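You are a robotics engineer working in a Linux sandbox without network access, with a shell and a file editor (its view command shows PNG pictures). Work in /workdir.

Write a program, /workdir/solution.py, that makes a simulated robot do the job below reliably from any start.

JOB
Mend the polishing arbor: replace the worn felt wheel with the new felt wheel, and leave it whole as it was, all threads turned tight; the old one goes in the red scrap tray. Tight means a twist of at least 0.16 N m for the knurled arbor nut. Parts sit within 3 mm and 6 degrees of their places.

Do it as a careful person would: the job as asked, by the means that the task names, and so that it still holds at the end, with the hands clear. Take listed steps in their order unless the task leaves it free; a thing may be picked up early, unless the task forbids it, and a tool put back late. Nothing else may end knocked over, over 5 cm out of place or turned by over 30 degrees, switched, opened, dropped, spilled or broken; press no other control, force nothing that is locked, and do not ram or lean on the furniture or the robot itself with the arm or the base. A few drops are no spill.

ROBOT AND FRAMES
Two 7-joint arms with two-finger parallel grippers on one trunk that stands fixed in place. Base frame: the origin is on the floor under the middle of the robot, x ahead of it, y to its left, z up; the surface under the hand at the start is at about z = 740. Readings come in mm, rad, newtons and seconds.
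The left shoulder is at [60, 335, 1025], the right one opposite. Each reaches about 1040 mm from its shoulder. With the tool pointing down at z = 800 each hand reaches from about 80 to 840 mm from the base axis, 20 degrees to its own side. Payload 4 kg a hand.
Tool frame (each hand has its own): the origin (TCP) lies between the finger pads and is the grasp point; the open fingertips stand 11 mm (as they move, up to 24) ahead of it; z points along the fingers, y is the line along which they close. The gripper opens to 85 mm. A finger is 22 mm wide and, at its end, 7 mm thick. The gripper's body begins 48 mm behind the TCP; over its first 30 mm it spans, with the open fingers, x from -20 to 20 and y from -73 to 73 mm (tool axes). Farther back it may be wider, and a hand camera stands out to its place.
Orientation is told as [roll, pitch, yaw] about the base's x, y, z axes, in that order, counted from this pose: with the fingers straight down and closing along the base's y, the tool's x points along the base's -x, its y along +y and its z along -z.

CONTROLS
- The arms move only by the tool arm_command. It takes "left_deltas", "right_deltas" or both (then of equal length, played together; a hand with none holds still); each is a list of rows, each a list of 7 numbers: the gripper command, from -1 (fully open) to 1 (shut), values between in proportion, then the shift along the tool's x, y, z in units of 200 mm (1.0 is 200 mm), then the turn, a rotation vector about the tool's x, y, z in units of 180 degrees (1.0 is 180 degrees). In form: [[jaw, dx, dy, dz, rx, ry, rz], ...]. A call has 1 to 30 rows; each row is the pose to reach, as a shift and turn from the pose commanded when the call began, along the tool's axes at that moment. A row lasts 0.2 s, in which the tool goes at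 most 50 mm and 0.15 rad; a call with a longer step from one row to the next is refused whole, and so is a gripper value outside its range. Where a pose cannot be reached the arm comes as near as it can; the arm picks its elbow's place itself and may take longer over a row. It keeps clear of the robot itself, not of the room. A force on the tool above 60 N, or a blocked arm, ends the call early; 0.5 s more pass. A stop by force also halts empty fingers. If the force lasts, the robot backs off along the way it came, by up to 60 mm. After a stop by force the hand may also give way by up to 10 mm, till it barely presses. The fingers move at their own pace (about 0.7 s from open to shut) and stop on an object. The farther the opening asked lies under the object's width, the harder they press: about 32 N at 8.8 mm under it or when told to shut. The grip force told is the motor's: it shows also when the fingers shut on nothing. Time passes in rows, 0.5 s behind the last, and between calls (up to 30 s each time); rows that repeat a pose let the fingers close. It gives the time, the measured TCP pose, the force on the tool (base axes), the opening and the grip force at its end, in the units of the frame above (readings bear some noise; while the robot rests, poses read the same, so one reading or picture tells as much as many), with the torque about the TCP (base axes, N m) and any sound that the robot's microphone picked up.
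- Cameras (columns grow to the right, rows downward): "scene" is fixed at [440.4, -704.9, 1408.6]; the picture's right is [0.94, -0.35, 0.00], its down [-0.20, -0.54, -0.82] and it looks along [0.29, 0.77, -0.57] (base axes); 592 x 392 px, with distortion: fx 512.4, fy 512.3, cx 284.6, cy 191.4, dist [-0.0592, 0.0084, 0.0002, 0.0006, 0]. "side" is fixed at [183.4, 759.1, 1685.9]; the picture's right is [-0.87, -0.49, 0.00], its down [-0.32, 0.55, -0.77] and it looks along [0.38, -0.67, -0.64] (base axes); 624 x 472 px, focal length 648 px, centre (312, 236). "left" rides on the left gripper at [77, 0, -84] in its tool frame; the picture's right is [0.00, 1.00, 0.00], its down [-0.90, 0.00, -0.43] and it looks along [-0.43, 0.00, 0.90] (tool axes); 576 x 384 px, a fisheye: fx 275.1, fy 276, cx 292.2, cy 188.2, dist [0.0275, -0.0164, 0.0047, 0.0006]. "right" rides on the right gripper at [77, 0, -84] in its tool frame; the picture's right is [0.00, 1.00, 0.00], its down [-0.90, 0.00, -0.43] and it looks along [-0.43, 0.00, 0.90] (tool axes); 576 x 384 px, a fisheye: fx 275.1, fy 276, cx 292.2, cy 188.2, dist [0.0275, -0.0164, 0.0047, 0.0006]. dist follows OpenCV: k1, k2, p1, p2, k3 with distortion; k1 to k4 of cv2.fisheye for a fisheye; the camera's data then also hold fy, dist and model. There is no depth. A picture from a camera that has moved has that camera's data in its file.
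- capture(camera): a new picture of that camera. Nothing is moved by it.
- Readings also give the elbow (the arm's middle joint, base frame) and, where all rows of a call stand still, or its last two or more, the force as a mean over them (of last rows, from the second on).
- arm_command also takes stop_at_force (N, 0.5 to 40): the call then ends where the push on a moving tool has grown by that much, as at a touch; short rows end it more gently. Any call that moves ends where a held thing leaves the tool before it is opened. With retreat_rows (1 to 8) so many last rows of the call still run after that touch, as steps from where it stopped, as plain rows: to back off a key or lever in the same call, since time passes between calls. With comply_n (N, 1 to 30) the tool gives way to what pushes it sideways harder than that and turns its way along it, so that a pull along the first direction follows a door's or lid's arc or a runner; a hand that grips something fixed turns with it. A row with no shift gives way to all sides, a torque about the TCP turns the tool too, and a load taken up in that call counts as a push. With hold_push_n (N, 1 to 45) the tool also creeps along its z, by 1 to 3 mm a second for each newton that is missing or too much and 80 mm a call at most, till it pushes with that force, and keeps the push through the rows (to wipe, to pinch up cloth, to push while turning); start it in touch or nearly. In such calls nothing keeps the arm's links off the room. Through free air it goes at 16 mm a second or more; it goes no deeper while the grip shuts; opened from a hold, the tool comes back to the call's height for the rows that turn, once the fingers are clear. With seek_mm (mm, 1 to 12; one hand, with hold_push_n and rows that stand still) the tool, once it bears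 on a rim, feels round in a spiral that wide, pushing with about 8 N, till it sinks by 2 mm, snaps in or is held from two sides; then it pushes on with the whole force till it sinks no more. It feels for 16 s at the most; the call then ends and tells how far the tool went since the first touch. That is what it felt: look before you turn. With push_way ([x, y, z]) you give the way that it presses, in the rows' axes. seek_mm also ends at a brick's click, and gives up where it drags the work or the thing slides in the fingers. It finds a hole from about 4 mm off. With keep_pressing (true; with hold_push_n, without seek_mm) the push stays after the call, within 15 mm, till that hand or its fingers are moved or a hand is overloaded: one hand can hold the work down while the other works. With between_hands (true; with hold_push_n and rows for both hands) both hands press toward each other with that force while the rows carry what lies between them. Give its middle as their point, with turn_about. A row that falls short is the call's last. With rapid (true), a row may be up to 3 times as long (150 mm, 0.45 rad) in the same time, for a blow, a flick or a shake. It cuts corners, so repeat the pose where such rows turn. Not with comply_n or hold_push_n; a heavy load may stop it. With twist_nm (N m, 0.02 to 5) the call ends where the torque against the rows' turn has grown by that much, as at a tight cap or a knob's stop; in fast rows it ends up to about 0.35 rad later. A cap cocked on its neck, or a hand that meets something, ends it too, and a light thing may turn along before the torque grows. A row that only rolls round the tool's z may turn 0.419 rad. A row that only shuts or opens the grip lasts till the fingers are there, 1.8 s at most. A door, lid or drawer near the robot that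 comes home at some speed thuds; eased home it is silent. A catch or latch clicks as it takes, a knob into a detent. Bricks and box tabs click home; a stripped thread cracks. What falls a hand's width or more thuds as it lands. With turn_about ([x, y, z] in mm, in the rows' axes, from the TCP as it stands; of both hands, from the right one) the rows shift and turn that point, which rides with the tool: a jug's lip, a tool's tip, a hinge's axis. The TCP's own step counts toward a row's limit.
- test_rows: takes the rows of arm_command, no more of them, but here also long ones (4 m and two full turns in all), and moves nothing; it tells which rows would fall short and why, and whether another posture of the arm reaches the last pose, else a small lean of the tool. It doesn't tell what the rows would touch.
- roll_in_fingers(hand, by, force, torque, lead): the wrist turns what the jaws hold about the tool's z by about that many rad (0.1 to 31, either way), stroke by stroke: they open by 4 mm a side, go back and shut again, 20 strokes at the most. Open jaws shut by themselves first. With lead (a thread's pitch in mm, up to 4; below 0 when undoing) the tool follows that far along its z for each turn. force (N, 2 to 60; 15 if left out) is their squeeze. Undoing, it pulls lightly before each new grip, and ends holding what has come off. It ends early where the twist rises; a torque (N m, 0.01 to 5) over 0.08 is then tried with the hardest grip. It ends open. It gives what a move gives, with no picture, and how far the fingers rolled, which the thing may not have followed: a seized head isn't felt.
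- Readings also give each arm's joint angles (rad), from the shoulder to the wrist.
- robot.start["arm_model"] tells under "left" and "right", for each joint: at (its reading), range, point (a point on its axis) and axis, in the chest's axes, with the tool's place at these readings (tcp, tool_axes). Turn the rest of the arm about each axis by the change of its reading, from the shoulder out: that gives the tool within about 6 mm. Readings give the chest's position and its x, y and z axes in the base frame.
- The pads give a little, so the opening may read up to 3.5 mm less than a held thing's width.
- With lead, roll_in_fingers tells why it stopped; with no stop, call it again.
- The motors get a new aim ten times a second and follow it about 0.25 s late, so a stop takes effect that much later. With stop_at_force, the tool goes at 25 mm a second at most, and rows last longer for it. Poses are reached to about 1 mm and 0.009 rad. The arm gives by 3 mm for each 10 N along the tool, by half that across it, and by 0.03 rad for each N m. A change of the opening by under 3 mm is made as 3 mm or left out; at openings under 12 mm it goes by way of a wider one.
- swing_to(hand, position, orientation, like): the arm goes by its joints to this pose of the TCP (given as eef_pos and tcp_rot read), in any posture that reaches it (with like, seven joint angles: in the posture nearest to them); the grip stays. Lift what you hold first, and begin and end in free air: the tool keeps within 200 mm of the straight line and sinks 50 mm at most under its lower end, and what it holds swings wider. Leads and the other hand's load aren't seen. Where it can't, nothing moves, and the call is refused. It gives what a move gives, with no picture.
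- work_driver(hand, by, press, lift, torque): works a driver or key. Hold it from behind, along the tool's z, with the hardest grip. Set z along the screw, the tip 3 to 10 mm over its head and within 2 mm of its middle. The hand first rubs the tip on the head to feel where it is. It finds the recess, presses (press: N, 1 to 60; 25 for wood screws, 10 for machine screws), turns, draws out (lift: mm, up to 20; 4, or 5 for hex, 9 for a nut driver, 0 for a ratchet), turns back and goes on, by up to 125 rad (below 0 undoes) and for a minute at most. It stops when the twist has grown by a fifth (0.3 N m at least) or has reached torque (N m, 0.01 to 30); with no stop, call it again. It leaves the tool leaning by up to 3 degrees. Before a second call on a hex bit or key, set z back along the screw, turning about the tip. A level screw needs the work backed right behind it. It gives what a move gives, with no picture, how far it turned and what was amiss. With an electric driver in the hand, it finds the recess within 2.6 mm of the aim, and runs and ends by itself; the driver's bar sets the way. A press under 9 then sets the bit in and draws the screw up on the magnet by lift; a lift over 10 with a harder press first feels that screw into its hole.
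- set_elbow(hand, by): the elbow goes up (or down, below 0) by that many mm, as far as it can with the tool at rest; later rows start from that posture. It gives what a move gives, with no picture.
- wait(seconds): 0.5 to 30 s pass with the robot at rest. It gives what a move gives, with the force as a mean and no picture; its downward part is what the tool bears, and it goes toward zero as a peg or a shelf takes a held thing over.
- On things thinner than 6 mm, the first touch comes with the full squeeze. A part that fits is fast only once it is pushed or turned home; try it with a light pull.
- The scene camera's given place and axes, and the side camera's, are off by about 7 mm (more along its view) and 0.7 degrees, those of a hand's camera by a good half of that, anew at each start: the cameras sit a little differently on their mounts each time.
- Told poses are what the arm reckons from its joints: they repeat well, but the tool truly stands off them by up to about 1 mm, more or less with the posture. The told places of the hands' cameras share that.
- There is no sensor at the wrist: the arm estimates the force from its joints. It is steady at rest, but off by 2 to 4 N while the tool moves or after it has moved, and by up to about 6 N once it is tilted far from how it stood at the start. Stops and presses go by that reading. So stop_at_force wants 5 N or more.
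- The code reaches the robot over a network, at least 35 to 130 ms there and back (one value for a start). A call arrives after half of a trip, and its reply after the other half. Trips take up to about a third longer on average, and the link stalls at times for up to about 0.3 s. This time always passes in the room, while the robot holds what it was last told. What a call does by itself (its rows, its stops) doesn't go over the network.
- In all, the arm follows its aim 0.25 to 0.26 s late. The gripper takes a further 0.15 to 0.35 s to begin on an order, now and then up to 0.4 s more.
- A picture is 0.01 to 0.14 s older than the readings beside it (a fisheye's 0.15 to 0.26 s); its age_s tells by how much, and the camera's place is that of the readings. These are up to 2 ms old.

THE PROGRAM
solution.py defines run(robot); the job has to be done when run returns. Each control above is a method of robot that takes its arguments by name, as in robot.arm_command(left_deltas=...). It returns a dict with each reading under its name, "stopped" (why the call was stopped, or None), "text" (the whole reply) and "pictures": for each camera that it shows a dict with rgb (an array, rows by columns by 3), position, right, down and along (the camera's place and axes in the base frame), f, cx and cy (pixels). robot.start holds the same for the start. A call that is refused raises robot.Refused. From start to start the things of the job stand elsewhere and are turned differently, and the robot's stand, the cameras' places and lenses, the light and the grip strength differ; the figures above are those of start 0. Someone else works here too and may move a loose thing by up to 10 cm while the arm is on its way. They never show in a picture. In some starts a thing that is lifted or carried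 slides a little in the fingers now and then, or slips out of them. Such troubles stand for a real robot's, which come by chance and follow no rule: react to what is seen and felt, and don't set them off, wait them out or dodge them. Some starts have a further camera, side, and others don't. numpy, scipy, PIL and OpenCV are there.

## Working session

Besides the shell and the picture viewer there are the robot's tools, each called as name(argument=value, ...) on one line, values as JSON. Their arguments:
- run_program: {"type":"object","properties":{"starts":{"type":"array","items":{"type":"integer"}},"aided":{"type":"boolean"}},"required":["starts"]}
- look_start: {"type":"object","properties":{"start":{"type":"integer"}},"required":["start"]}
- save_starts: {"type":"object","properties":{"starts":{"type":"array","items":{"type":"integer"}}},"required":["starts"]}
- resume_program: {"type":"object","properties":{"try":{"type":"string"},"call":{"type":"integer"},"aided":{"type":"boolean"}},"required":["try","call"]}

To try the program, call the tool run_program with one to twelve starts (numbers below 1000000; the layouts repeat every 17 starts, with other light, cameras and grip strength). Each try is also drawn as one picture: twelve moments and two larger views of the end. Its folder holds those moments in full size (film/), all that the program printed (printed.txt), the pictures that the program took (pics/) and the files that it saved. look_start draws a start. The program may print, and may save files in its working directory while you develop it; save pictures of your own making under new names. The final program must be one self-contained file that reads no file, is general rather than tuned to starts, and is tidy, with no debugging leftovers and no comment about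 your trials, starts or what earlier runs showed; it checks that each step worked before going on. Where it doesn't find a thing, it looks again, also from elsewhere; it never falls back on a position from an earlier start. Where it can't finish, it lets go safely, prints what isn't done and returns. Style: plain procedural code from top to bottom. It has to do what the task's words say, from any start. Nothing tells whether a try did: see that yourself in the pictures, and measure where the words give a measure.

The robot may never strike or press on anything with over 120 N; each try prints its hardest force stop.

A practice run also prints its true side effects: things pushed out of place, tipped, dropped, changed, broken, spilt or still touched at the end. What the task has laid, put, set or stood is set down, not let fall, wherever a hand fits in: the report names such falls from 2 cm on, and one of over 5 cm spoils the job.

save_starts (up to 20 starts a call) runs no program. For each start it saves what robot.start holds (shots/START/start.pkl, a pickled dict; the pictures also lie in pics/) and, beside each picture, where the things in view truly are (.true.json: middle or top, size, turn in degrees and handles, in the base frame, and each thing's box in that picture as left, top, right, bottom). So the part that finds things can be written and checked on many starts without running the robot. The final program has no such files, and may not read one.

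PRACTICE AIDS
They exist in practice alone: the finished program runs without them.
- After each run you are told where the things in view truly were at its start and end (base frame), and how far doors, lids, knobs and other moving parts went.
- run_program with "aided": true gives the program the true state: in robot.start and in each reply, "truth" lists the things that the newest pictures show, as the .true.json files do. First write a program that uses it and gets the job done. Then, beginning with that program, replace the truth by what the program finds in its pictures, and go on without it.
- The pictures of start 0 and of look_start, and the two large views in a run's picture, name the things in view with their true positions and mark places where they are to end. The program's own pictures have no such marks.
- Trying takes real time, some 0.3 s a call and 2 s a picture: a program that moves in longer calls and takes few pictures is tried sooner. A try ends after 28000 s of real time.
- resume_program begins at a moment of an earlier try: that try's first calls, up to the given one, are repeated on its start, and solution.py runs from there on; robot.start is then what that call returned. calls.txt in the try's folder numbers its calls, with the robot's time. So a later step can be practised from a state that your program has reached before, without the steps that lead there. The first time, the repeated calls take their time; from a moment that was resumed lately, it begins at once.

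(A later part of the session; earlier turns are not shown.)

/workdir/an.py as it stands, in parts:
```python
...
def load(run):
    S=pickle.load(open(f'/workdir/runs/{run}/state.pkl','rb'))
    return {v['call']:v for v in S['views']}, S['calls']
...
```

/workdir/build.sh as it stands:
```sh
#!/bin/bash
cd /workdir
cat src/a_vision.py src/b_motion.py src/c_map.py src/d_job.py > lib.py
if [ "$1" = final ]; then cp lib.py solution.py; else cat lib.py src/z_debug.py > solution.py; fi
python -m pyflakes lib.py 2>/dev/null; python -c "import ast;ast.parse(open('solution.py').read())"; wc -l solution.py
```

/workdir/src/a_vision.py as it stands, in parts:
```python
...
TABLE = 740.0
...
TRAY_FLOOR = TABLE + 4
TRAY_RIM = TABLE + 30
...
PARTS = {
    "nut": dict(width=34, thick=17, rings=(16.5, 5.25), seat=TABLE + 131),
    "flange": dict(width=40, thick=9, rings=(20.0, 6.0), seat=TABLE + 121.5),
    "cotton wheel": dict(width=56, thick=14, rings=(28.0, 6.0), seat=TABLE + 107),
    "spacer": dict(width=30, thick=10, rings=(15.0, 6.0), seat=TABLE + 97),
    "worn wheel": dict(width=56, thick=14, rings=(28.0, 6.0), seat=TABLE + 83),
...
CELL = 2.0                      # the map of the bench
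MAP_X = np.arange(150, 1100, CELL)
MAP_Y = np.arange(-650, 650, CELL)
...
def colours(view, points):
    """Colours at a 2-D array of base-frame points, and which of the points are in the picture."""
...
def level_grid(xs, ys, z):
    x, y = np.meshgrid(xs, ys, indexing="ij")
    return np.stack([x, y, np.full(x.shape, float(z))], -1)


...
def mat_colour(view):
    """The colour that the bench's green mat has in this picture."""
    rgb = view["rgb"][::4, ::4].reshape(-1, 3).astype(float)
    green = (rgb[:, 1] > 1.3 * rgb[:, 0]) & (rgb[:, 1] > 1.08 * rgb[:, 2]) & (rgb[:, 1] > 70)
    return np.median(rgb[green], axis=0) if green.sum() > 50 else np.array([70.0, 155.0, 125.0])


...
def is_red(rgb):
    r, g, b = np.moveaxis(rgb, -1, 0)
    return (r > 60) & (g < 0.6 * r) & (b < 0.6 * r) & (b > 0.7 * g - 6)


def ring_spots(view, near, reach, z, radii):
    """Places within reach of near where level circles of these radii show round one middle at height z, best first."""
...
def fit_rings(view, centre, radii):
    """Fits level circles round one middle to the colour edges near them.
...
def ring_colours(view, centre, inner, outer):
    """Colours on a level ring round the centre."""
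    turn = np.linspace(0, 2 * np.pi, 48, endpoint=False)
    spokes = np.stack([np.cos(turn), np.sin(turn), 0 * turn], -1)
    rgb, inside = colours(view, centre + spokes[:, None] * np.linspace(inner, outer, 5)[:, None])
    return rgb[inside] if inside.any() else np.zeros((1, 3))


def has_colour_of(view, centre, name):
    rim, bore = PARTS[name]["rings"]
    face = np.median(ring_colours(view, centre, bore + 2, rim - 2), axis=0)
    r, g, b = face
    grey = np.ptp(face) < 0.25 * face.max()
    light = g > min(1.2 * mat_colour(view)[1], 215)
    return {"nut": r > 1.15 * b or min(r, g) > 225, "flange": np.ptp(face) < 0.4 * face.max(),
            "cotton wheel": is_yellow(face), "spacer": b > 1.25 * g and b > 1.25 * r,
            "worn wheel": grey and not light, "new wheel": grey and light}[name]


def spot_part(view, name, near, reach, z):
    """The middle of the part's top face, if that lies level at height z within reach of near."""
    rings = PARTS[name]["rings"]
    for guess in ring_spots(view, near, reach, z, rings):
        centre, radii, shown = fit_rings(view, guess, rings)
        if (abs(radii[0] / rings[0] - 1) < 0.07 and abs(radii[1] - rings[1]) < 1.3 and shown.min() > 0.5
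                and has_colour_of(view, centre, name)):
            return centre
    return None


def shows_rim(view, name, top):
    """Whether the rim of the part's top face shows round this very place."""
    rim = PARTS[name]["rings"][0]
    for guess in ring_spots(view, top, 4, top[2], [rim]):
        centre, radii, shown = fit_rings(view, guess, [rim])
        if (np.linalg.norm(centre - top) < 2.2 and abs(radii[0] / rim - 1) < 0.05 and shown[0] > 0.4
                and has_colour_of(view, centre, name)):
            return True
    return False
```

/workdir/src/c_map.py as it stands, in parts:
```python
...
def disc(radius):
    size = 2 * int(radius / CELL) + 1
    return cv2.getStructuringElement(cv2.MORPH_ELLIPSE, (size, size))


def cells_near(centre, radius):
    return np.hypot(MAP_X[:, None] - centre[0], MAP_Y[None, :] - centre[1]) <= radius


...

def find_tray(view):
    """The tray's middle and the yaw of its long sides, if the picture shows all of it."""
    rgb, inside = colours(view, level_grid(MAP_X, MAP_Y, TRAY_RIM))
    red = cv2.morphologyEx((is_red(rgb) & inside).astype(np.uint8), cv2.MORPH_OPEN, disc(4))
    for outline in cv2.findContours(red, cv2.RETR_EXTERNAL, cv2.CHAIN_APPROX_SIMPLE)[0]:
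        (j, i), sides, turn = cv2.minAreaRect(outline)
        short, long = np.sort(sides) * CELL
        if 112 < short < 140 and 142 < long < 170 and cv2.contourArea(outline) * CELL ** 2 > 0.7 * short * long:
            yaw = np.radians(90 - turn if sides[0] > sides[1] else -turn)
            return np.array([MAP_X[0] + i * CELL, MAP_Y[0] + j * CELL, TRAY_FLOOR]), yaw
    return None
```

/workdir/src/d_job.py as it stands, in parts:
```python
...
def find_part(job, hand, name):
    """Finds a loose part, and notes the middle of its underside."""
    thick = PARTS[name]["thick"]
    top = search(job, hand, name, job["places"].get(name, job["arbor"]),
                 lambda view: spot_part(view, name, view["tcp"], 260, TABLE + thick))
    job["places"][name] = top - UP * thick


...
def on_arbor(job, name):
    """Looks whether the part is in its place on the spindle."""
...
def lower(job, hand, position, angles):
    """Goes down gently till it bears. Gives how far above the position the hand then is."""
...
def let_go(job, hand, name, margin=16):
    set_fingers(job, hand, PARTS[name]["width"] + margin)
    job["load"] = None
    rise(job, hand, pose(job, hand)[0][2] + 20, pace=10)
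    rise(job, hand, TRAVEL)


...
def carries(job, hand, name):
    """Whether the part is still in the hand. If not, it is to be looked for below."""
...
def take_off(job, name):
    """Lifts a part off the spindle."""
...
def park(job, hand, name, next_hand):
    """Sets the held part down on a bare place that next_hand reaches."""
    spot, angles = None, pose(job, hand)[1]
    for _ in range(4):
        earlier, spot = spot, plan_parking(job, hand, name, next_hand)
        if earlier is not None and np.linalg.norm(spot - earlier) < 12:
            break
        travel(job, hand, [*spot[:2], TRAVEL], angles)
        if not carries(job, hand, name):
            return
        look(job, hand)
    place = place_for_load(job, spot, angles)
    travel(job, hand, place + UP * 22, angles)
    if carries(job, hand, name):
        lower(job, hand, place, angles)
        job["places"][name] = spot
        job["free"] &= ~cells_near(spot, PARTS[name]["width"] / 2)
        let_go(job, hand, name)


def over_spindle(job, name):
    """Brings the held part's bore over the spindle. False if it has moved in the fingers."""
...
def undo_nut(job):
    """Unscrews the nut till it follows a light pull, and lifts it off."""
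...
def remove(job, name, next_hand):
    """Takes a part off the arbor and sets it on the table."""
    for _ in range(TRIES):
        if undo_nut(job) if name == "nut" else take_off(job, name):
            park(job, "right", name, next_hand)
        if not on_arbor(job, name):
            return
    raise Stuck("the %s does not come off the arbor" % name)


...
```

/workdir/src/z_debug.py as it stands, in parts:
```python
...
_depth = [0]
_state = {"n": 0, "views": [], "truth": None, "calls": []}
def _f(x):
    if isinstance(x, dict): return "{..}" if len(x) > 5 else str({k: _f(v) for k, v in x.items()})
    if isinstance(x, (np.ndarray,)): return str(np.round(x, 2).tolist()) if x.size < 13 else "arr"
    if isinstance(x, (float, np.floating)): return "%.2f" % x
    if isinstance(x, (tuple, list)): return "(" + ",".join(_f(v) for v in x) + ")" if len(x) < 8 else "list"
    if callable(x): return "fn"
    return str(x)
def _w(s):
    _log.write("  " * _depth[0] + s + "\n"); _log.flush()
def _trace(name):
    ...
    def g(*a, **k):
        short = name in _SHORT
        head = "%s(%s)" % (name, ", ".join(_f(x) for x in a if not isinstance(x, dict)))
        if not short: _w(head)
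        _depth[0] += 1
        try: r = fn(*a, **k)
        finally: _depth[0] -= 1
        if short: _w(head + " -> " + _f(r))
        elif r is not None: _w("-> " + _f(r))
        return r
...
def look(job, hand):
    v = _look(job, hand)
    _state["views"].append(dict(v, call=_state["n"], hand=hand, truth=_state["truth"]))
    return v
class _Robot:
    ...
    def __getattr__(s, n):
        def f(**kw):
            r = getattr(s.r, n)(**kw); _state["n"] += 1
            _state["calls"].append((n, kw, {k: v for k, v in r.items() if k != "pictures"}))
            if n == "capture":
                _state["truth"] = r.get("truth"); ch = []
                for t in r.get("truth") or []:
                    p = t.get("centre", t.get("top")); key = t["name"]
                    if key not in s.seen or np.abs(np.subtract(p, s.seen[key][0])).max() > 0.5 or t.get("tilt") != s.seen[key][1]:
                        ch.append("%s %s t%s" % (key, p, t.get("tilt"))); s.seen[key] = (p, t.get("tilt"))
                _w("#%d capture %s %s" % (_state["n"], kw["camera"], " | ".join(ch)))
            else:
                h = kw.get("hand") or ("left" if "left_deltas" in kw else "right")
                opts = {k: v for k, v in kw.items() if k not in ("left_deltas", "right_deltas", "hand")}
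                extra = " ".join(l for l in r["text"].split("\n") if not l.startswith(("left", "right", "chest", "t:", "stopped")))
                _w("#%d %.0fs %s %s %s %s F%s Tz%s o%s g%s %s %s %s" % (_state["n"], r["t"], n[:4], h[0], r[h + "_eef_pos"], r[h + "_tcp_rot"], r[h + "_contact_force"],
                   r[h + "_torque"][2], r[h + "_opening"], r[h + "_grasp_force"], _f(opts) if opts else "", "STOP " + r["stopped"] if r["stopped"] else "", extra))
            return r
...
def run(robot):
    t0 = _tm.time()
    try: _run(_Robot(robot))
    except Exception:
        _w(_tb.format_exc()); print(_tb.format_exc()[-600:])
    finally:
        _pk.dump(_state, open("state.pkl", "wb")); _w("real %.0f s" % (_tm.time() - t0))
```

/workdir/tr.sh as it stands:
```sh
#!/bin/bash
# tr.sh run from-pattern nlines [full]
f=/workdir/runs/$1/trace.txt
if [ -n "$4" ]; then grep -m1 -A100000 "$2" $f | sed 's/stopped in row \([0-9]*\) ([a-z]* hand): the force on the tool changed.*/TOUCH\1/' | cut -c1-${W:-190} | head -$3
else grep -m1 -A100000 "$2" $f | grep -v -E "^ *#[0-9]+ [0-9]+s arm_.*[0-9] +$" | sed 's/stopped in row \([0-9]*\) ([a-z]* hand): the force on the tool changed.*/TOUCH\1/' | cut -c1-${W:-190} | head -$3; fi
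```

```bash
cd /workdir; python - <<'EOF'
s=open('src/a_vision.py').read()
s=s.replace('rings=(16.5, 5.25)','rings=(16.6, 5.25)').replace('rings=(20.0, 6.0)','rings=(19.1, 6.0)').replace('rings=(28.0, 6.0)','rings=(26.3, 6.0)').replace('rings=(15.0, 6.0)','rings=(14.4, 6.0)')
old=s[s.index('def has_colour_of('):]
new='''def has_colour_of(view, centre, name):
    rim, bore = PARTS[name]["rings"]
    face = np.median(ring_colours(view, centre, bore + 2, rim - 2), axis=0)
    r, g, b = face
    grey = np.ptp(face) < 0.25 * face.max()
    light = g > min(1.17 * mat_colour(view)[1], 225)
    return {"nut": r > 0.95 * b, "flange": np.ptp(face) < 0.4 * face.max(), "spacer": b > 1.1 * g and b > 1.15 * r,
            "cotton wheel": r > 0.9 * g and b < 0.8 * g, "worn wheel": grey and not light,
            "new wheel": grey and light}[name]


def fits_rim(name, radius):
    """Whether an edge of this radius can be the part's rim, inside its chamfer or outside."""
    return PARTS[name]["rings"][0] - 0.8 < radius < PARTS[name]["width"] / 2 + 0.9


def spot_part(view, name, near, reach, z, by_colour=False):
    """The middle of the part's top face, if that lies level at height z within reach of near."""
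    rim, bore = PARTS[name]["rings"]
    between = (rim + PARTS[name]["width"] / 2) / 2
    for guess in ring_spots(view, near, reach, z, (between, bore)):
        centre, radii, shown = fit_rings(view, guess, (between if by_colour else rim, bore))
        if (fits_rim(name, radii[0]) and -1.5 < radii[1] - bore < 0.7 and shown[0] > 0.35 and shown[1] > 0.6
                and (not by_colour or has_colour_of(view, centre, name))):
            return fit_rings(view, centre, [bore])[0]
    return None


def shows_rim(view, name, top):
    """Whether the rim of the part's top face shows round this very place."""
    rim = PARTS[name]["rings"][0]
    for guess in [top, *ring_spots(view, top, 4, top[2], [rim])]:
        centre, radii, shown = fit_rings(view, guess, [rim])
        if np.linalg.norm(centre - top) < 2.2 and fits_rim(name, radii[0]) and shown[0] > 0.4:
            return True
    return False
'''
s=s.replace(old,new)
s=s.replace('return (r > 60) & (g < 0.6 * r) & (b < 0.6 * r) & (b > 0.7 * g - 6)','return (r > 50) & (g < 0.75 * r) & (b < 0.75 * r) & (b > 0.8 * g - 10)')
open('src/a_vision.py','w').write(s)

s=open('src/c_map.py').read()
old=s[s.index('def find_tray('):]
new='''def find_tray(view):
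    """The tray's middle and the yaw of its long sides, if the picture shows all of its outline."""
    rgb, inside = colours(view, level_grid(MAP_X, MAP_Y, TRAY_RIM))
    red = cv2.morphologyEx((is_red(rgb) & inside).astype(np.uint8), cv2.MORPH_OPEN, disc(2))
    for outline in cv2.findContours(red, cv2.RETR_EXTERNAL, cv2.CHAIN_APPROX_SIMPLE)[0]:
        (j, i), sides, turn = cv2.minAreaRect(outline)
        short, long = np.sort(sides) * CELL
        if 110 < short < 140 and 140 < long < 170 and cv2.contourArea(cv2.convexHull(outline)) > 0.88 * np.prod(sides):
            yaw = np.radians(90 - turn if sides[0] > sides[1] else -turn)
            return np.array([MAP_X[0] + i * CELL, MAP_Y[0] + j * CELL, TRAY_FLOOR]), yaw
    return None
'''
s=s.replace(old,new)
open('src/c_map.py','w').write(s)

s=open('src/d_job.py').read()
s=s.replace('spot_part(view, name, view["tcp"], 260, TABLE + thick))','spot_part(view, name, view["tcp"], 260, TABLE + thick, by_colour=True))')
s=s.replace('''        lower(job, hand, place, angles)
        job["places"][name] = spot
        job["free"] &= ~cells_near(spot, PARTS[name]["width"] / 2)
        let_go(job, hand, name)
''','''        lower(job, hand, place, angles)
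        job["places"][name] = spot
        job["free"] &= ~cells_near(spot, PARTS[name]["width"] / 2)
        let_go(job, hand, name)
        return True
    return False
''')
s=s.replace('''        if not carries(job, hand, name):
            return
        look(job, hand)''','''        if not carries(job, hand, name):
            return False
        look(job, hand)''')
s=s.replace('''        if undo_nut(job) if name == "nut" else take_off(job, name):
            park(job, "right", name, next_hand)
        if not on_arbor(job, name):
            return
''','''        lifted = undo_nut(job) if name == "nut" else take_off(job, name)
        job["mounted"].remove(name)
        if (lifted and park(job, "right", name, next_hand)) or not on_arbor(job, name):
            return
''')
open('src/d_job.py','w').write(s)

s=open('src/z_debug.py').read()
s=s.replace('key = t["name"]\n','key = t["name"]\n                    if "wax" in key or "leaflet" in key or (p[2] < 820 and p[2] > 790 and ("spacer" in key or "flange" in key)): continue\n')
s=s.replace('''r = getattr(s.r, n)(**kw); _state["n"] += 1''','''t1 = _tm.time(); r = getattr(s.r, n)(**kw); _state["n"] += 1; _state["real"][n] = _state["real"].get(n, 0) + _tm.time() - t1''')
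s=s.replace('"calls": []}','"calls": [], "real": {}}').replace('_w("real %.0f s" % (_tm.time() - t0))','_w("real %.0f s %s" % (_tm.time() - t0, _f(_state["real"])))')
open('src/z_debug.py','w').write(s)
EOF
cat > t9.py <<'EOF'
from an import *
import collections
cnt=collections.Counter(); errs=[]
for run in sorted(os.listdir('runs')):
    if not os.path.exists(f'runs/{run}/state.pkl') or run<'010': continue
    V,_=load(run)
    for c,v in V.items():
        tr=[t for t in v['truth'] or [] if t['name']=='red scrap tray']
        if tr:
            t=np.array(tr[0]['top']); d=np.linalg.norm((t-v['tcp'])[:2]); f=find_tray(v)
            if d<40: print(run,c,round(d),v['tcp'][2],None if f is None else (f[0]-t,round(f[1],2)))
            elif f is not None: errs.append(np.linalg.norm(f[0]-t))
print(np.percentile(errs,[0,50,90,100]),len(errs))
EOF
python t9.py; ./build.sh
```

```text
010_start0 196 21 956.0 (array([-3.,  0.,  0.]), np.float64(-1.57))
010_start0 206 17 923.9 (array([-1.,  0.,  0.]), np.float64(-1.57))
010_start0 225 15 954.0 (array([-1.,  0.,  0.]), np.float64(-1.57))
010_start0 235 5 924.6 (array([0., 0., 0.]), np.float64(-1.57))
010_start0 253 14 953.9 (array([-1.,  0.,  0.]), np.float64(-1.57))
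010_start0 263 5 924.1 (array([0., 0., 0.]), np.float64(-1.57))
010_start1 212 8 953.7 (array([-1.,  0.,  0.]), np.float64(-1.57))
010_start1 222 7 924.8 (array([-1.,  0.,  0.]), np.float64(-1.57))
010_start1 239 2 954.9 (array([0., 0., 0.]), np.float64(-1.57))
010_start1 242 0 924.2 (array([ 0., -1.,  0.]), np.float64(-1.57))
010_start1 250 2 955.7 (array([0., 0., 0.]), np.float64(-1.57))
010_start2 197 17 954.8 (array([-1.,  0.,  0.]), np.float64(-1.57))
010_start2 207 16 924.4 (array([-1.,  0.,  0.]), np.float64(-1.57))
010_start3 196 21 955.7 (array([-1.,  0.,  0.]), np.float64(-1.57))
010_start3 206 15 923.8 (array([-2.,  0.,  0.]), np.float64(-1.57))
010_start3 227 16 953.5 (array([-1.,  0.,  0.]), np.float64(-1.57))
010_start3 237 6 924.0 (array([-0.9 ,  0.29,  0.  ]), np.float64(-1.55))
[ 1.41  7.81 12.96 18.03] 123
1016 solution.py
```

```bash
cd /workdir; python - <<'EOF'
s=open('src/z_debug.py').read()
s=s.replace('''        if not short: _w(head)
''','''        if not short: _w(head)
        if name in ("remove", "scrap", "fit", "tighten"):
            _state["snaps"][head] = (_state["n"], _pk.dumps({k: v for k, v in a[0].items() if k != "robot"}))
''').replace('"real": {}}','"real": {}, "snaps": {}}')
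open('src/z_debug.py','w').write(s)
EOF
./build.sh; df -h /workdir | tail -1; du -sh runs
```

```text
1018 solution.py
/dev/vda        252G  2.0G   80G   3% /
565M	runs
```

run_program(starts=[0,1,2,3,4,5,6,7], aided=true)

```text
start 0: the program ran to its end; ended at 849 s after 430 calls; force stops 0; side effects: none; picture: runs/011_start0/film.png
truly, at the start (base frame, mm): sisal wheel middle [700.0, -100.0, 806.0], turned -90.0 degrees; new felt wheel middle [775.0, -41.0, 747.0], turned 0.0 degrees; cotton wheel middle [700.0, -100.0, 854.0], turned -90.0 degrees; arbor flange middle [700.0, -100.0, 865.0], turned -90.0 degrees; knurled arbor nut middle [700.0, -100.0, 879.0], turned -90.0 degrees; worn felt wheel middle [700.0, -100.0, 830.0], turned -90.0 degrees; red scrap tray top [740.0, 150.0, 744.0], turned -90.0 degrees; steel test ball middle [566.0, 155.0, 752.0], turned -116.0 degrees; odds tin middle [566.0, 155.0, 749.0], turned -116.0 degrees; scrap tray middle [740.0, 150.0, 755.0], turned -90.0 degrees
truly, at the end (base frame, mm): sisal wheel middle [700.0, -100.0, 806.0], turned -90.0 degrees; arbor spacer middle [700.0, -100.0, 818.0], turned -90.0 degrees; new felt wheel middle [700.0, -100.0, 830.0], turned 0.0 degrees; arbor spacer middle [700.0, -100.0, 842.0], turned -90.0 degrees; cotton wheel middle [700.0, -100.0, 854.0], turned -89.0 degrees; arbor flange middle [700.0, -100.0, 865.0], turned -91.0 degrees; knurled arbor nut middle [700.0, -100.0, 887.0], turned 149.0 degrees; worn felt wheel middle [739.0, 149.0, 751.0], turned -6.0 degrees; red scrap tray top [740.0, 150.0, 744.0], turned -90.0 degrees; steel test ball middle [566.0, 155.0, 752.0], turned -116.0 degrees; odds tin middle [566.0, 155.0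, 749.0], turned -116.0 degrees
Stopped: the nut does not come tight. Not done: tighten the nut.

start 1: the program ran to its end; ended at 907 s after 345 calls; force stops 0; side effects: none; picture: runs/011_start1/film.png
truly, at the start (base frame, mm): sisal wheel middle [600.0, -100.0, 806.0], turned -90.0 degrees; new felt wheel middle [459.0, -137.0, 747.0], turned 71.0 degrees; cotton wheel middle [600.0, -100.0, 854.0], turned -90.0 degrees; arbor flange middle [600.0, -100.0, 865.0], turned -90.0 degrees; knurled arbor nut middle [600.0, -100.0, 879.0], turned -90.0 degrees; worn felt wheel middle [600.0, -100.0, 830.0], turned -90.0 degrees; red scrap tray top [640.0, 150.0, 744.0], turned -90.0 degrees
truly, at the end (base frame, mm): sisal wheel middle [600.0, -100.0, 806.0], turned -90.0 degrees; arbor spacer middle [600.0, -100.0, 818.0], turned -90.0 degrees; new felt wheel middle [600.0, -100.0, 830.0], turned 71.0 degrees; arbor spacer middle [600.0, -100.0, 842.0], turned -91.0 degrees; cotton wheel middle [600.0, -100.0, 854.0], turned -90.0 degrees; arbor flange middle [600.0, -100.0, 865.0], turned -95.0 degrees; knurled arbor nut middle [600.0, -100.0, 879.0], turned -13.0 degrees; worn felt wheel middle [641.0, 148.0, 751.0], turned -11.0 degrees; red scrap tray top [640.0, 150.0, 744.0], turned -90.0 degrees; steel test ball middle [492.0, 242.0, 752.0], turned -91.0 degrees; odds tin middle [492.0, 242.0, 749.0], turned -91.0 degrees
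The arbor is mended and the worn wheel is in the scrap tray.

start 2: the program ran to its end; ended at 903 s after 344 calls; force stops 0; side effects: none; picture: runs/011_start2/film.png
truly, at the start (base frame, mm): sisal wheel middle [650.0, -100.0, 806.0], turned -90.0 degrees; new felt wheel middle [536.0, -154.0, 747.0], turned 120.0 degrees; cotton wheel middle [650.0, -100.0, 854.0], turned -90.0 degrees; arbor flange middle [650.0, -100.0, 865.0], turned -90.0 degrees; knurled arbor nut middle [650.0, -100.0, 879.0], turned -90.0 degrees; worn felt wheel middle [650.0, -100.0, 830.0], turned -90.0 degrees; red scrap tray top [690.0, 150.0, 744.0], turned -90.0 degrees; scrap tray middle [690.0, 150.0, 755.0], turned -90.0 degrees
truly, at the end (base frame, mm): sisal wheel middle [650.0, -100.0, 806.0], turned -90.0 degrees; arbor spacer middle [650.0, -100.0, 818.0], turned -90.0 degrees; new felt wheel middle [650.0, -100.0, 830.0], turned 120.0 degrees; arbor spacer middle [650.0, -100.0, 842.0], turned -90.0 degrees; cotton wheel middle [650.0, -100.0, 854.0], turned -89.0 degrees; arbor flange middle [650.0, -100.0, 865.0], turned -90.0 degrees; knurled arbor nut middle [650.0, -100.0, 879.0], turned -13.0 degrees; worn felt wheel middle [692.0, 147.0, 751.0], turned 0.0 degrees; red scrap tray top [690.0, 150.0, 744.0], turned -90.0 degrees
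The arbor is mended and the worn wheel is in the scrap tray.

start 3: the program ran to its end; ended at 562 s after 203 calls; force stops 0; side effects: none; picture: runs/011_start3/film.png
truly, at the start (base frame, mm): sisal wheel middle [700.0, -100.0, 806.0], turned -90.0 degrees; new felt wheel middle [786.0, -7.0, 747.0], turned -69.0 degrees; cotton wheel middle [700.0, -100.0, 854.0], turned -90.0 degrees; arbor flange middle [700.0, -100.0, 865.0], turned -90.0 degrees; knurled arbor nut middle [700.0, -100.0, 879.0], turned -90.0 degrees; worn felt wheel middle [700.0, -100.0, 830.0], turned -90.0 degrees; red scrap tray top [740.0, 150.0, 744.0], turned -90.0 degrees
truly, at the end (base frame, mm): sisal wheel middle [700.0, -100.0, 806.0], turned -90.0 degrees; arbor spacer middle [700.0, -100.0, 818.0], turned -90.0 degrees; new felt wheel middle [786.0, -7.0, 747.0], turned -69.0 degrees; arbor spacer middle [614.0, 38.0, 745.0], turned -91.0 degrees; cotton wheel middle [694.0, -250.0, 747.0], turned -90.0 degrees; arbor flange middle [582.0, -169.0, 744.0], turned -84.0 degrees; knurled arbor nut middle [582.0, -42.0, 748.0], turned -12.0 degrees; worn felt wheel middle [740.0, 148.0, 751.0], turned -8.0 degrees; red scrap tray top [740.0, 150.0, 744.0], turned -90.0 degrees; steel test ball middle [599.0, 316.0, 752.0], turned -120.0 degrees; odds tin middle [599.0, 316.0, 749.0], turned -120.0 degrees
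Stopped: the right arm cannot get to where it is needed. Not done: fit the new wheel; fit the spacer; fit the cotton wheel; fit the flange; fit the nut; tighten the nut.

start 4: the program ran to its end; ended at 895 s after 365 calls; force stops 0; side effects: none; picture: runs/011_start4/film.png
truly, at the start (base frame, mm): sisal wheel middle [650.0, -150.0, 806.0], turned -90.0 degrees; new felt wheel middle [659.0, -331.0, 747.0], turned 150.0 degrees; cotton wheel middle [650.0, -150.0, 854.0], turned -90.0 degrees; arbor flange middle [650.0, -150.0, 865.0], turned -90.0 degrees; knurled arbor nut middle [650.0, -150.0, 879.0], turned -90.0 degrees; worn felt wheel middle [650.0, -150.0, 830.0], turned -90.0 degrees; red scrap tray top [690.0, 100.0, 744.0], turned -90.0 degrees; steel test ball middle [532.0, 160.0, 752.0], turned -71.0 degrees; odds tin middle [532.0, 160.0, 749.0], turned -71.0 degrees
truly, at the end (base frame, mm): sisal wheel middle [650.0, -150.0, 806.0], turned -90.0 degrees; arbor spacer middle [650.0, -150.0, 818.0], turned -90.0 degrees; new felt wheel middle [650.0, -150.0, 830.0], turned 150.0 degrees; arbor spacer middle [650.0, -150.0, 842.0], turned -91.0 degrees; cotton wheel middle [650.0, -150.0, 854.0], turned -90.0 degrees; arbor flange middle [650.0, -150.0, 865.0], turned -89.0 degrees; knurled arbor nut middle [650.0, -150.0, 879.0], turned -90.0 degrees; worn felt wheel middle [689.0, 96.0, 751.0], turned 7.0 degrees; red scrap tray top [690.0, 100.0, 744.0], turned -90.0 degrees; steel test ball middle [532.0, 160.0, 752.0], turned -71.0 degrees; odds tin middle [532.0, 160.0, 749.0], turned -71.0 degrees
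The arbor is mended and the worn wheel is in the scrap tray.

start 5: the program ran to its end; ended at 896 s after 358 calls; force stops 0; side effects: none; picture: runs/011_start5/film.png
truly, at the start (base frame, mm): sisal wheel middle [550.0, 0.0, 806.0], turned -90.0 degrees; new felt wheel middle [428.0, -193.0, 747.0], turned 44.0 degrees; cotton wheel middle [550.0, 0.0, 854.0], turned -90.0 degrees; arbor flange middle [550.0, 0.0, 865.0], turned -90.0 degrees; knurled arbor nut middle [550.0, 0.0, 879.0], turned -90.0 degrees; worn felt wheel middle [550.0, 0.0, 830.0], turned -90.0 degrees; red scrap tray top [590.0, 250.0, 744.0], turned -90.0 degrees; scrap tray middle [590.0, 250.0, 755.0], turned -90.0 degrees; steel test ball middle [634.0, 378.0, 752.0], turned -102.0 degrees; odds tin middle [634.0, 378.0, 749.0], turned -102.0 degrees
truly, at the end (base frame, mm): sisal wheel middle [550.0, 0.0, 806.0], turned -90.0 degrees; arbor spacer middle [550.0, 0.0, 818.0], turned -90.0 degrees; new felt wheel middle [550.0, 0.0, 830.0], turned 45.0 degrees; arbor spacer middle [550.0, 0.0, 842.0], turned -90.0 degrees; cotton wheel middle [550.0, 0.0, 854.0], turned -90.0 degrees; arbor flange middle [550.0, 0.0, 865.0], turned -90.0 degrees; knurled arbor nut middle [550.0, 0.0, 879.0], turned -90.0 degrees; worn felt wheel middle [590.0, 247.0, 751.0], turned 0.0 degrees; red scrap tray top [590.0, 250.0, 744.0], turned -90.0 degrees; scrap tray middle [590.0, 250.0, 755.0], turned -90.0 degrees; steel test ball middle [634.0, 378.0, 752.0], turned -102.0 degrees; odds tin middle [634.0, 378.0, 749.0], turned -102.0 degrees
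The arbor is mended and the worn wheel is in the scrap tray.

start 6: the program ran to its end; ended at 914 s after 376 calls; force stops 0; side effects: none; picture: runs/011_start6/film.png
truly, at the start (base frame, mm): sisal wheel middle [650.0, -150.0, 806.0], turned -90.0 degrees; new felt wheel middle [616.0, -353.0, 747.0], turned 32.0 degrees; cotton wheel middle [650.0, -150.0, 854.0], turned -90.0 degrees; arbor flange middle [650.0, -150.0, 865.0], turned -90.0 degrees; knurled arbor nut middle [650.0, -150.0, 879.0], turned -90.0 degrees; worn felt wheel middle [650.0, -150.0, 830.0], turned -90.0 degrees; red scrap tray top [690.0, 100.0, 744.0], turned -90.0 degrees; steel test ball middle [574.0, 235.0, 752.0], turned -63.0 degrees; odds tin middle [574.0, 235.0, 749.0], turned -63.0 degrees; scrap tray middle [690.0, 100.0, 755.0], turned -90.0 degrees
truly, at the end (base frame, mm): sisal wheel middle [650.0, -150.0, 806.0], turned -90.0 degrees; arbor spacer middle [650.0, -150.0, 818.0], turned -90.0 degrees; new felt wheel middle [650.0, -150.0, 830.0], turned 32.0 degrees; arbor spacer middle [650.0, -150.0, 842.0], turned -90.0 degrees; cotton wheel middle [650.0, -150.0, 854.0], turned -91.0 degrees; arbor flange middle [650.0, -150.0, 865.0], turned -90.0 degrees; knurled arbor nut middle [650.0, -150.0, 879.0], turned -15.0 degrees; worn felt wheel middle [690.0, 98.0, 751.0], turned 0.0 degrees; red scrap tray top [690.0, 100.0, 744.0], turned -90.0 degrees; steel test ball middle [574.0, 235.0, 752.0], turned -63.0 degrees; odds tin middle [574.0, 235.0, 749.0], turned -63.0 degrees
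The arbor is mended and the worn wheel is in the scrap tray.

start 7: the program ran to its end; ended at 966 s after 429 calls; force stops 0; side effects: none; picture: runs/011_start7/film.png
truly, at the start (base frame, mm): sisal wheel middle [700.0, -100.0, 806.0], turned -90.0 degrees; new felt wheel middle [600.0, -270.0, 747.0], turned 0.0 degrees; cotton wheel middle [700.0, -100.0, 854.0], turned -90.0 degrees; arbor flange middle [700.0, -100.0, 865.0], turned -90.0 degrees; knurled arbor nut middle [700.0, -100.0, 879.0], turned -90.0 degrees; worn felt wheel middle [700.0, -100.0, 830.0], turned -90.0 degrees; red scrap tray top [740.0, 150.0, 744.0], turned -90.0 degrees; scrap tray middle [740.0, 150.0, 755.0], turned -90.0 degrees
truly, at the end (base frame, mm): sisal wheel middle [700.0, -100.0, 806.0], turned -90.0 degrees; arbor spacer middle [700.0, -100.0, 818.0], turned -91.0 degrees; new felt wheel middle [700.0, -100.0, 830.0], turned -1.0 degrees; arbor spacer middle [700.0, -100.0, 842.0], turned -90.0 degrees; cotton wheel middle [700.0, -100.0, 854.0], turned -89.0 degrees; arbor flange middle [700.0, -100.0, 865.0], turned -90.0 degrees; knurled arbor nut middle [700.0, -100.0, 879.0], turned -13.0 degrees; worn felt wheel middle [741.0, 146.0, 751.0], turned 0.0 degrees; red scrap tray top [740.0, 150.0, 744.0], turned -90.0 degrees
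The arbor is mended and the worn wheel is in the scrap tray.
```

```bash
cd /workdir; tail -qn1 runs/011_*/trace.txt; W=230 ./tr.sh 011_start0 "^fit(nut" 90 1
```

```text
real 1067 s {'arm_command': '618.44', 'capture': '69.61', 'roll_in_fingers': '356.40', 'wait': '0.80'}
real 1180 s {'arm_command': '533.57', 'capture': '66.99', 'roll_in_fingers': '558.49'}
real 1168 s {'arm_command': '547.43', 'capture': '65.13', 'roll_in_fingers': '535.50'}
real 722 s {'arm_command': '335.29', 'capture': '44.64', 'roll_in_fingers': '328.96'}
real 1111 s {'arm_command': '541.80', 'capture': '68.56', 'roll_in_fingers': '477.57'}
real 1095 s {'arm_command': '531.95', 'capture': '66.14', 'roll_in_fingers': '473.83'}
real 1176 s {'arm_command': '549.76', 'capture': '60.72', 'roll_in_fingers': '543.67'}
real 1174 s {'arm_command': '590.03', 'capture': '60.19', 'roll_in_fingers': '502.59'}
fit(nut)
  pick_up(nut, right)
    find_part(right, nut)
      #287 668s arm_ r [581.8, -42.1, 925.4] [0.0, -0.002, -0.005] F[-0.6, -0.5, -0.5] Tz-0.19 o56.4 g0.0   
      #288 capture right 
      spot_part(nut, [581.8, -42.1, 925.4], 260, 757.00) -> [583.26, -42.17, 757.0]
    plan_grip(nut, [583.26, -42.17, 740.0], right) -> (right,[0.0, 0.0, -0.0])
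    #289 670s arm_ r [583.3, -42.4, 809.5] [-0.003, 0.0, 0.002] F[-0.6, -2.4, 0.6] Tz-0.13 o52.5 g0.0   
    #290 capture right 
    spot_part(nut, [583.26, -42.17, 740.0], 10, 757.00) -> [582.77, -42.39, 757.0]
    grip(right, nut, [582.77, -42.39, 740.0], [0.0, 0.0, -0.0])
      #291 672s arm_ r [583.3, -42.1, 786.4] [-0.003, 0.0, 0.002] F[-0.5, -0.1, -1.6] Tz-0.22 o52.5 g0.1   
      #292 673s arm_ r [583.3, -42.1, 786.6] [0.005, -0.004, -0.008] F[-2.1, 1.3, -2.4] Tz-0.12 o52.5 g0.0   
      #293 675s arm_ r [582.0, -42.6, 785.5] [-0.004, 0.0, 0.002] F[-2.1, 0.4, -0.7] Tz-0.09 o52.5 g0.1   
      #294 676s arm_ r [583.2, -42.0, 786.3] [-0.004, 0.0, 0.002] F[-1.3, -2.6, -0.2] Tz-0.04 o52.5 g0.2   
      #295 677s arm_ r [583.0, -43.1, 786.5] [0.007, 0.005, 0.002] F[0.5, -0.3, -0.8] Tz-0.16 o52.5 g0.0   
      #296 679s arm_ r [582.5, -41.8, 764.3] [0.005, -0.003, 0.0] F[-0.1, 0.2, -0.9] Tz-0.18 o52.5 g0.1 {'stop_at_force': '8'}  
      #297 680s arm_ r [583.1, -42.6, 765.4] [-0.003, 0.0, 0.0] F[-2.1, -1.5, -1.7] Tz-0.04 o52.5 g0.1   
      #298 682s arm_ r [583.0, -42.5, 765.4] [-0.003, 0.0, 0.0] F[-0.5, -0.9, -1.2] Tz-0.07 o33.3 g18.3   
    -> True
    measure_load(right)
      #299 capture right knurled arbor nut [582.0, -43.0, 749.0] t0
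      spot_part(nut, [582.77, -42.39, 757.0], 8, 757.00) -> [582.7, -42.6, 757.0]
    -> ([-0.06, -0.21, 0.0],16.60)
    #300 684s arm_ r [583.2, -42.5, 800.6] [-0.003, 0.0, 0.0] F[-1.3, -0.2, -3.3] Tz-0.15 o33.3 g18.9   
  -> right
  screw_on()
    over_spindle(nut)
      #301 686s arm_ r [582.3, -42.0, 924.6] [-0.003, 0.002, 0.002] F[0.0, 0.1, -2.5] Tz-0.19 o33.3 g18.7   
      #302 687s arm_ r [686.2, -93.5, 925.0] [-0.002, -0.002, -0.007] F[0.2, -0.3, -0.9] Tz-0.04 o25.7 g0.1  STOP stopped in row 4 (right hand): the held thing left the tool; the commanded pose is now the measured one heard: thud
      #303 688s wait r [686.3, -93.9, 925.5] [-0.004, -0.005, -0.007] F[0.1, -0.8, -0.5] Tz-0.05 o25.7 g0.0 {'seconds': '0.50'}  
      #304 689s arm_ r [686.3, -93.8, 925.5] [-0.004, -0.005, -0.007] F[0.0, -0.6, -1.0] Tz-0.06 o50.5 g0.1   
    -> False
  on_arbor(nut)
    #305 691s arm_ r [699.4, -100.7, 923.9] [0.0, 0.004, 0.002] F[-2.4, 1.3, -1.6] Tz-0.21 o50.5 g0.0   
    #306 capture right knurled arbor nut [638.0, -72.0, 748.0] t0
    shows_rim(nut, [699.72, -100.24, 888.0]) -> False
    #307 694s arm_ r [700.3, -99.1, 925.3] [0.0, -0.004, -1.201] F[0.5, -0.7, -0.9] Tz-0.27 o50.5 g0.1   
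    #308 capture right 
    shows_rim(nut, [699.72, -100.24, 888.0]) -> False
  -> False
  pick_up(nut, right)
    find_part(right, nut)
      #309 697s arm_ r [685.8, -94.2, 925.3] [0.007, -0.002, 0.0] F[-1.0, 0.0, -0.4] Tz-0.03 o50.5 g0.1   
      #310 capture right 
      spot_part(nut, [685.8, -94.2, 925.3], 260, 757.00) -> [638.14, -71.96, 757.0]
    plan_grip(nut, [638.14, -71.96, 740.0], right) -> (right,[0.0, -0.45, -0.3])
    #311 700s arm_ r [626.5, -68.8, 925.5] [-0.004, -0.452, -0.3] F[1.3, -0.3, 0.7] Tz-0.02 o50.5 g0.0   
    #312 701s arm_ r [625.0, -67.3, 812.1] [-0.004, -0.45, -0.3] F[1.3, -0.3, -0.3] Tz-0.02 o50.5 g0.0   
    #313 capture right 
    spot_part(nut, [638.14, -71.96, 740.0], 10, 757.00) -> [638.14, -72.63, 757.0]
    grip(right, nut, [638.14, -72.63, 740.0], [0.0, -0.45, -0.3])
      #314 703s arm_ r [626.2, -68.9, 788.6] [0.005, -0.448, -0.295] F[-1.3, -0.3, 0.7] Tz0.05 o50.5 g0.1   
      #315 705s arm_ r [626.8, -68.7, 767.6] [0.005, -0.448, -0.306] F[-0.6, 0.5, 1.2] Tz-0.16 o50.5 g0.1 {'stop_at_force': '8'}  
      #316 706s arm_ r [626.2, -69.1, 767.1] [-0.005, -0.449, -0.302] F[0.3, 0.1, -0.6] Tz-0.03 o50.5 g0.1   
      #317 708s arm_ r [626.3, -68.8, 767.3] [-0.004, -0.449, -0.302] F[0.7, 0.4, -0.6] Tz0.02 o34.0 g24.2   
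    -> True
    measure_load(right)
      #318 capture right knurled arbor nut [638.0, -72.0, 749.0] t0
      spot_part(nut, [638.14, -72.63, 757.0], 8, 757.00) -> [638.22, -72.62, 757.0]
    -> ([0.08, 0.01, 0.0],16.69)
    #319 710s arm_ r [625.8, -69.1, 800.6] [-0.004, -0.447, -0.302] F[0.0, -2.1, -1.8] Tz-0.02 o34.0 g24.3   
  -> right
  screw_on()
    over_spindle(nut)
      #320 711s arm_ r [625.4, -69.6, 925.0] [-0.005, -0.447, -0.302] F[-1.0, -2.1, -3.4] Tz0.01 o34.0 g24.0   
      #321 712s arm_ r [688.3, -95.6, 925.2] [-0.003, -0.445, -0.302] F[0.7, -1.0, -3.7] Tz-0.15 o34.0 g24.6   
      #322 713s arm_ r [688.2, -96.4, 920.5] [-0.003, -0.447, -0.302] F[-0.6, 0.7, -3.0] Tz-0.12 o34.0 g24.4   
      measure_load(right)
        #323 capture right knurled arbor nut [700.0, -100.0, 902.0] t0
        spot_part(nut, [700.08, -100.17, 910.17], 8, 910.17) -> [700.07, -100.18, 910.17]
      -> ([-0.01, -0.01, 0.0],16.65)
    -> True
    lower(right, [687.84, -96.46, 907.33], [-0.0, -0.45, -0.3])
      #324 716s arm_ r [688.4, -96.6, 907.2] [-0.003, -0.448, -0.302] F[0.5, -1.0, 0.2] Tz-0.03 o34.0 g24.6 {'stop_at_force': '6'} STOP TOUCH6
    -> -0.13
    roll_nut(1, 0.30)
      #325 738s roll r [685.7, -87.8, 920.6] [0.434, 0.079, -2.044] F[-1.0, -0.2, -0.4] Tz-0.05 o0.0 g25.5 {'by': '6.28', 'lead': '1.50', 'force': '30', 'torque': '0.30'} STOP the grip shut on nothing fingers rolled: 2.566 strokes
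    -> the grip shut on nothing
    #326 739s arm_ r [686.0, -87.4, 924.5] [0.436, 0.08, -2.042] F[-1.6, 0.0, -0.1] Tz0.03 o50.2 g0.1   
  on_arbor(nut)
    #327 744s arm_ r [699.8, -100.4, 925.5] [0.0, 0.005, 0.0] F[-0.8, 1.5, 0.0] Tz-0.24 o50.2 g0.2   
    #328 capture right knurled arbor nut [700.0, -100.0, 888.0] t0
    shows_rim(nut, [699.72, -100.24, 888.0]) -> True
  -> True
tighten()
  #329 746s arm_ r [699.7, -100.8, 926.4] [0.005, 0.002, -1.004] F[-1.4, -1.8, -3.4] Tz-0.21 o50.2 g0.0   
  #330 747s arm_ r [699.3, -100.0, 917.4] [-0.004, -0.002, -1.002] F[1.0, -0.6, -2.2] Tz-0.24 o50.2 g0.0   
  #331 749s arm_ r [700.0, -100.0, 895.9] [-0.004, -0.002, -1.002] F[-1.3, -0.7, 0.0] Tz-0.07 o50.2 g0.1   
  #332 750s arm_ r [699.9, -100.2, 896.4] [-0.003, -0.002, -1.096] F[-0.8, -1.9, 0.2] Tz-0.17 o50.2 g0.1   
```

```bash
cd /workdir; W=200 ./tr.sh 011_start3 "^fit(new" 40 1;  W=200 ./tr.sh 011_start0 "^fit(new" 50 1
```

```text
fit(new wheel)
  pick_up(new wheel, right)
    find_part(right, new wheel)
      #191 545s arm_ l [381.4, 380.8, 1060.7] [0.002, 0.005, -0.001] F[0.1, -0.9, 1.0] Tz0.04 o85.0 g0.0   
      #192 548s arm_ r [646.3, -69.5, 1059.5] [0.001, 0.002, -0.002] F[-1.8, 0.2, 0.4] Tz0.05 o84.7 g0.0   
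      #193 550s arm_ r [697.8, -47.1, 925.6] [0.001, 0.0, -0.002] F[-1.0, -1.3, 0.9] Tz-0.05 o84.7 g0.0   
      #194 capture right 
      spot_part(new wheel, [697.8, -47.1, 925.6], 260, 754.00) -> [786.35, -6.92, 754.0]
    plan_grip(new wheel, [786.35, -6.92, 740.0], right) -> (right,[0.0, 0.35, -2.85])
    #195 552s arm_ r [700.4, -45.2, 924.8] [0.002, 0.014, -0.179] F[0.6, -0.3, 1.2] Tz-0.04 o73.8 g0.0   
    #196 553s arm_ r [700.9, -45.6, 923.6] [0.007, 0.019, -0.24] F[2.2, 0.7, 1.1] Tz-0.05 o73.8 g0.0   
    #197 554s arm_ r [701.4, -44.7, 923.5] [0.007, 0.019, -0.298] F[0.5, 0.8, 1.0] Tz-0.07 o73.8 g0.1   
    #198 555s arm_ r [701.8, -45.3, 922.4] [0.012, 0.026, -0.361] F[1.3, -0.4, 1.1] Tz-0.18 o73.8 g0.0   
    #199 556s arm_ r [702.2, -44.7, 922.4] [0.017, 0.03, -0.426] F[-0.3, 0.0, 0.4] Tz-0.22 o73.8 g0.0   
    #200 556s arm_ r [703.4, -44.5, 922.6] [0.023, 0.037, -0.487] F[0.2, 0.4, 0.9] Tz-0.14 o73.8 g0.0   
    #201 557s arm_ r [705.4, -43.2, 916.0] [0.026, 0.045, -0.599] F[-1.2, 0.8, 0.2] Tz0.15 o73.8 g0.1   
#202 558s arm_ r [696.1, -47.3, 924.3] [0.026, 0.044, -0.599] F[0.1, 1.7, 0.0] Tz0.02 o73.8 g0.0   
#203 562s arm_ r [379.2, -379.0, 1060.6] [-0.003, 0.005, -0.003] F[-0.3, 1.1, 0.2] Tz0.02 o84.7 g0.1   
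real 722 s {'arm_command': '335.29', 'capture': '44.64', 'roll_in_fingers': '328.96'}
fit(new wheel)
  pick_up(new wheel, right)
    find_part(right, new wheel)
      #191 534s arm_ l [379.2, 378.9, 1061.3] [-0.001, 0.0, -0.002] F[1.0, -0.1, 0.3] Tz-0.14 o85.1 g0.0   
      #192 538s arm_ r [654.2, -89.6, 1058.2] [0.0, 0.002, 0.0] F[-0.7, -0.6, -0.3] Tz-0.14 o85.1 g0.0   
      #193 540s arm_ r [707.8, -69.1, 925.8] [0.0, -0.002, 0.0] F[-0.6, -0.2, -1.3] Tz-0.1 o84.8 g0.2   
      #194 capture right 
      spot_part(new wheel, [707.8, -69.1, 925.8], 260, 754.00) -> [775.96, -40.55, 754.0]
    plan_grip(new wheel, [775.96, -40.55, 740.0], right) -> (right,[0.0, -0.25, -0.0])
    #195 542s arm_ r [769.9, -39.8, 925.2] [0.0, -0.252, 0.005] F[-1.3, -0.8, -1.0] Tz-0.17 o73.9 g0.1   
    #196 543s arm_ r [769.7, -41.4, 809.5] [-0.004, -0.248, -0.004] F[-0.8, 0.7, -0.3] Tz-0.1 o73.9 g0.0   
    #197 capture right 
    spot_part(new wheel, [775.96, -40.55, 740.0], 10, 754.00) -> [775.73, -40.95, 754.0]
    grip(right, new wheel, [775.73, -40.95, 740.0], [0.0, -0.25, -0.0])
      #198 545s arm_ r [770.3, -40.8, 780.6] [0.005, -0.251, 0.004] F[-1.8, 1.7, 0.1] Tz-0.21 o73.9 g0.2   
      #199 546s arm_ r [768.9, -41.2, 781.9] [-0.003, -0.248, -0.004] F[-0.7, 0.4, -1.0] Tz-0.09 o73.9 g0.1   
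      #200 548s arm_ r [770.4, -40.4, 782.3] [-0.002, -0.248, 0.005] F[-1.5, 0.2, 0.2] Tz-0.09 o73.9 g0.0   
      #201 549s arm_ r [769.3, -41.0, 781.7] [0.007, -0.253, -0.007] F[-0.1, 1.5, -1.3] Tz-0.13 o73.9 g0.0   
      #202 551s arm_ r [769.8, -41.3, 763.8] [-0.004, -0.248, 0.005] F[-0.5, -0.5, 0.4] Tz-0.1 o73.9 g0.0 {'stop_at_force': '8'}  
      #203 553s arm_ r [770.0, -41.2, 764.2] [-0.002, -0.248, 0.003] F[0.3, -1.4, 2.5] Tz-0.08 o56.1 g24.7   
    -> True
    measure_load(right)
      #204 capture right 
      spot_part(new wheel, [775.73, -40.95, 754.0], 8, 754.00) -> [775.4, -41.26, 754.0]
    -> ([-0.33, -0.31, 0.0],26.41)
    #205 555s arm_ r [769.6, -41.0, 800.2] [-0.002, -0.248, 0.005] F[-1.6, 1.3, -0.9] Tz-0.14 o56.1 g25.2   
  -> right
  put_on(new wheel)
    over_spindle(new wheel)
      #206 556s arm_ r [769.0, -40.7, 924.4] [-0.002, -0.246, 0.003] F[-0.3, 2.6, -1.6] Tz-0.1 o56.1 g25.3   
      #207 558s arm_ r [695.5, -99.9, 923.9] [-0.004, -0.248, 0.005] F[-0.1, 0.4, -2.8] Tz-0.2 o56.1 g24.9   
      #208 560s arm_ r [693.8, -100.8, 918.4] [-0.004, -0.248, 0.005] F[-1.2, -0.2, -1.9] Tz0.02 o56.1 g25.9   
      #209 561s arm_ r [694.1, -99.8, 917.0] [-0.004, -0.248, 0.005] F[-2.1, -0.4, -0.2] Tz0.1 o56.1 g25.8   
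      measure_load(right)
        #210 capture right new felt wheel [699.0, -100.0, 900.0] t0
        spot_part(new wheel, [699.5, -99.9, 906.8], 8, 906.80) -> [699.53, -99.88, 906.8]
      -> ([0.03, 0.02, 0.0],26.36)
    -> True
    lower(right, [694.33, -100.14, 847.2], [-0.0, -0.25, 0.0])
      #211 566s arm_ r [694.8, -100.0, 857.4] [-0.004, -0.248, 0.005] F[-0.9, 0.2, -0.5] Tz0.04 o56.1 g25.6 {'stop_at_force': '6'}  
      #212 568s arm_ r [694.6, -100.1, 847.2] [-0.004, -0.248, 0.005] F[-1.2, 1.3, 1.2] Tz-0.07 o56.1 g25.3 {'stop_at_force': '6'} STOP TOUCH5
    -> 0.00
    let_go(right, new wheel)
      #213 570s arm_ r [694.6, -100.1, 847.2] [-0.004, -0.248, 0.005] F[-1.4, 1.3, 0.7] Tz-0.07 o71.9 g0.1   
      #214 571s arm_ r [694.2, -100.7, 867.5] [-0.002, -0.251, 0.003] F[-0.2, 1.9, -0.7] Tz-0.25 o71.9 g0.0   
      #215 572s arm_ r [693.4, -100.2, 924.9] [0.0, -0.25, 0.005] F[-1.7, 1.2, -1.7] Tz0.0 o71.9 g0.0   
  on_arbor(new wheel)
    #216 574s arm_ r [700.6, -100.3, 924.6] [0.0, -0.004, -0.004] F[-1.3, -1.1, 0.5] Tz-0.13 o71.9 g0.0   
    #217 capture right new felt wheel [700.0, -100.0, 830.0] t0
    shows_rim(new wheel, [699.72, -100.24, 837.0]) -> True
```

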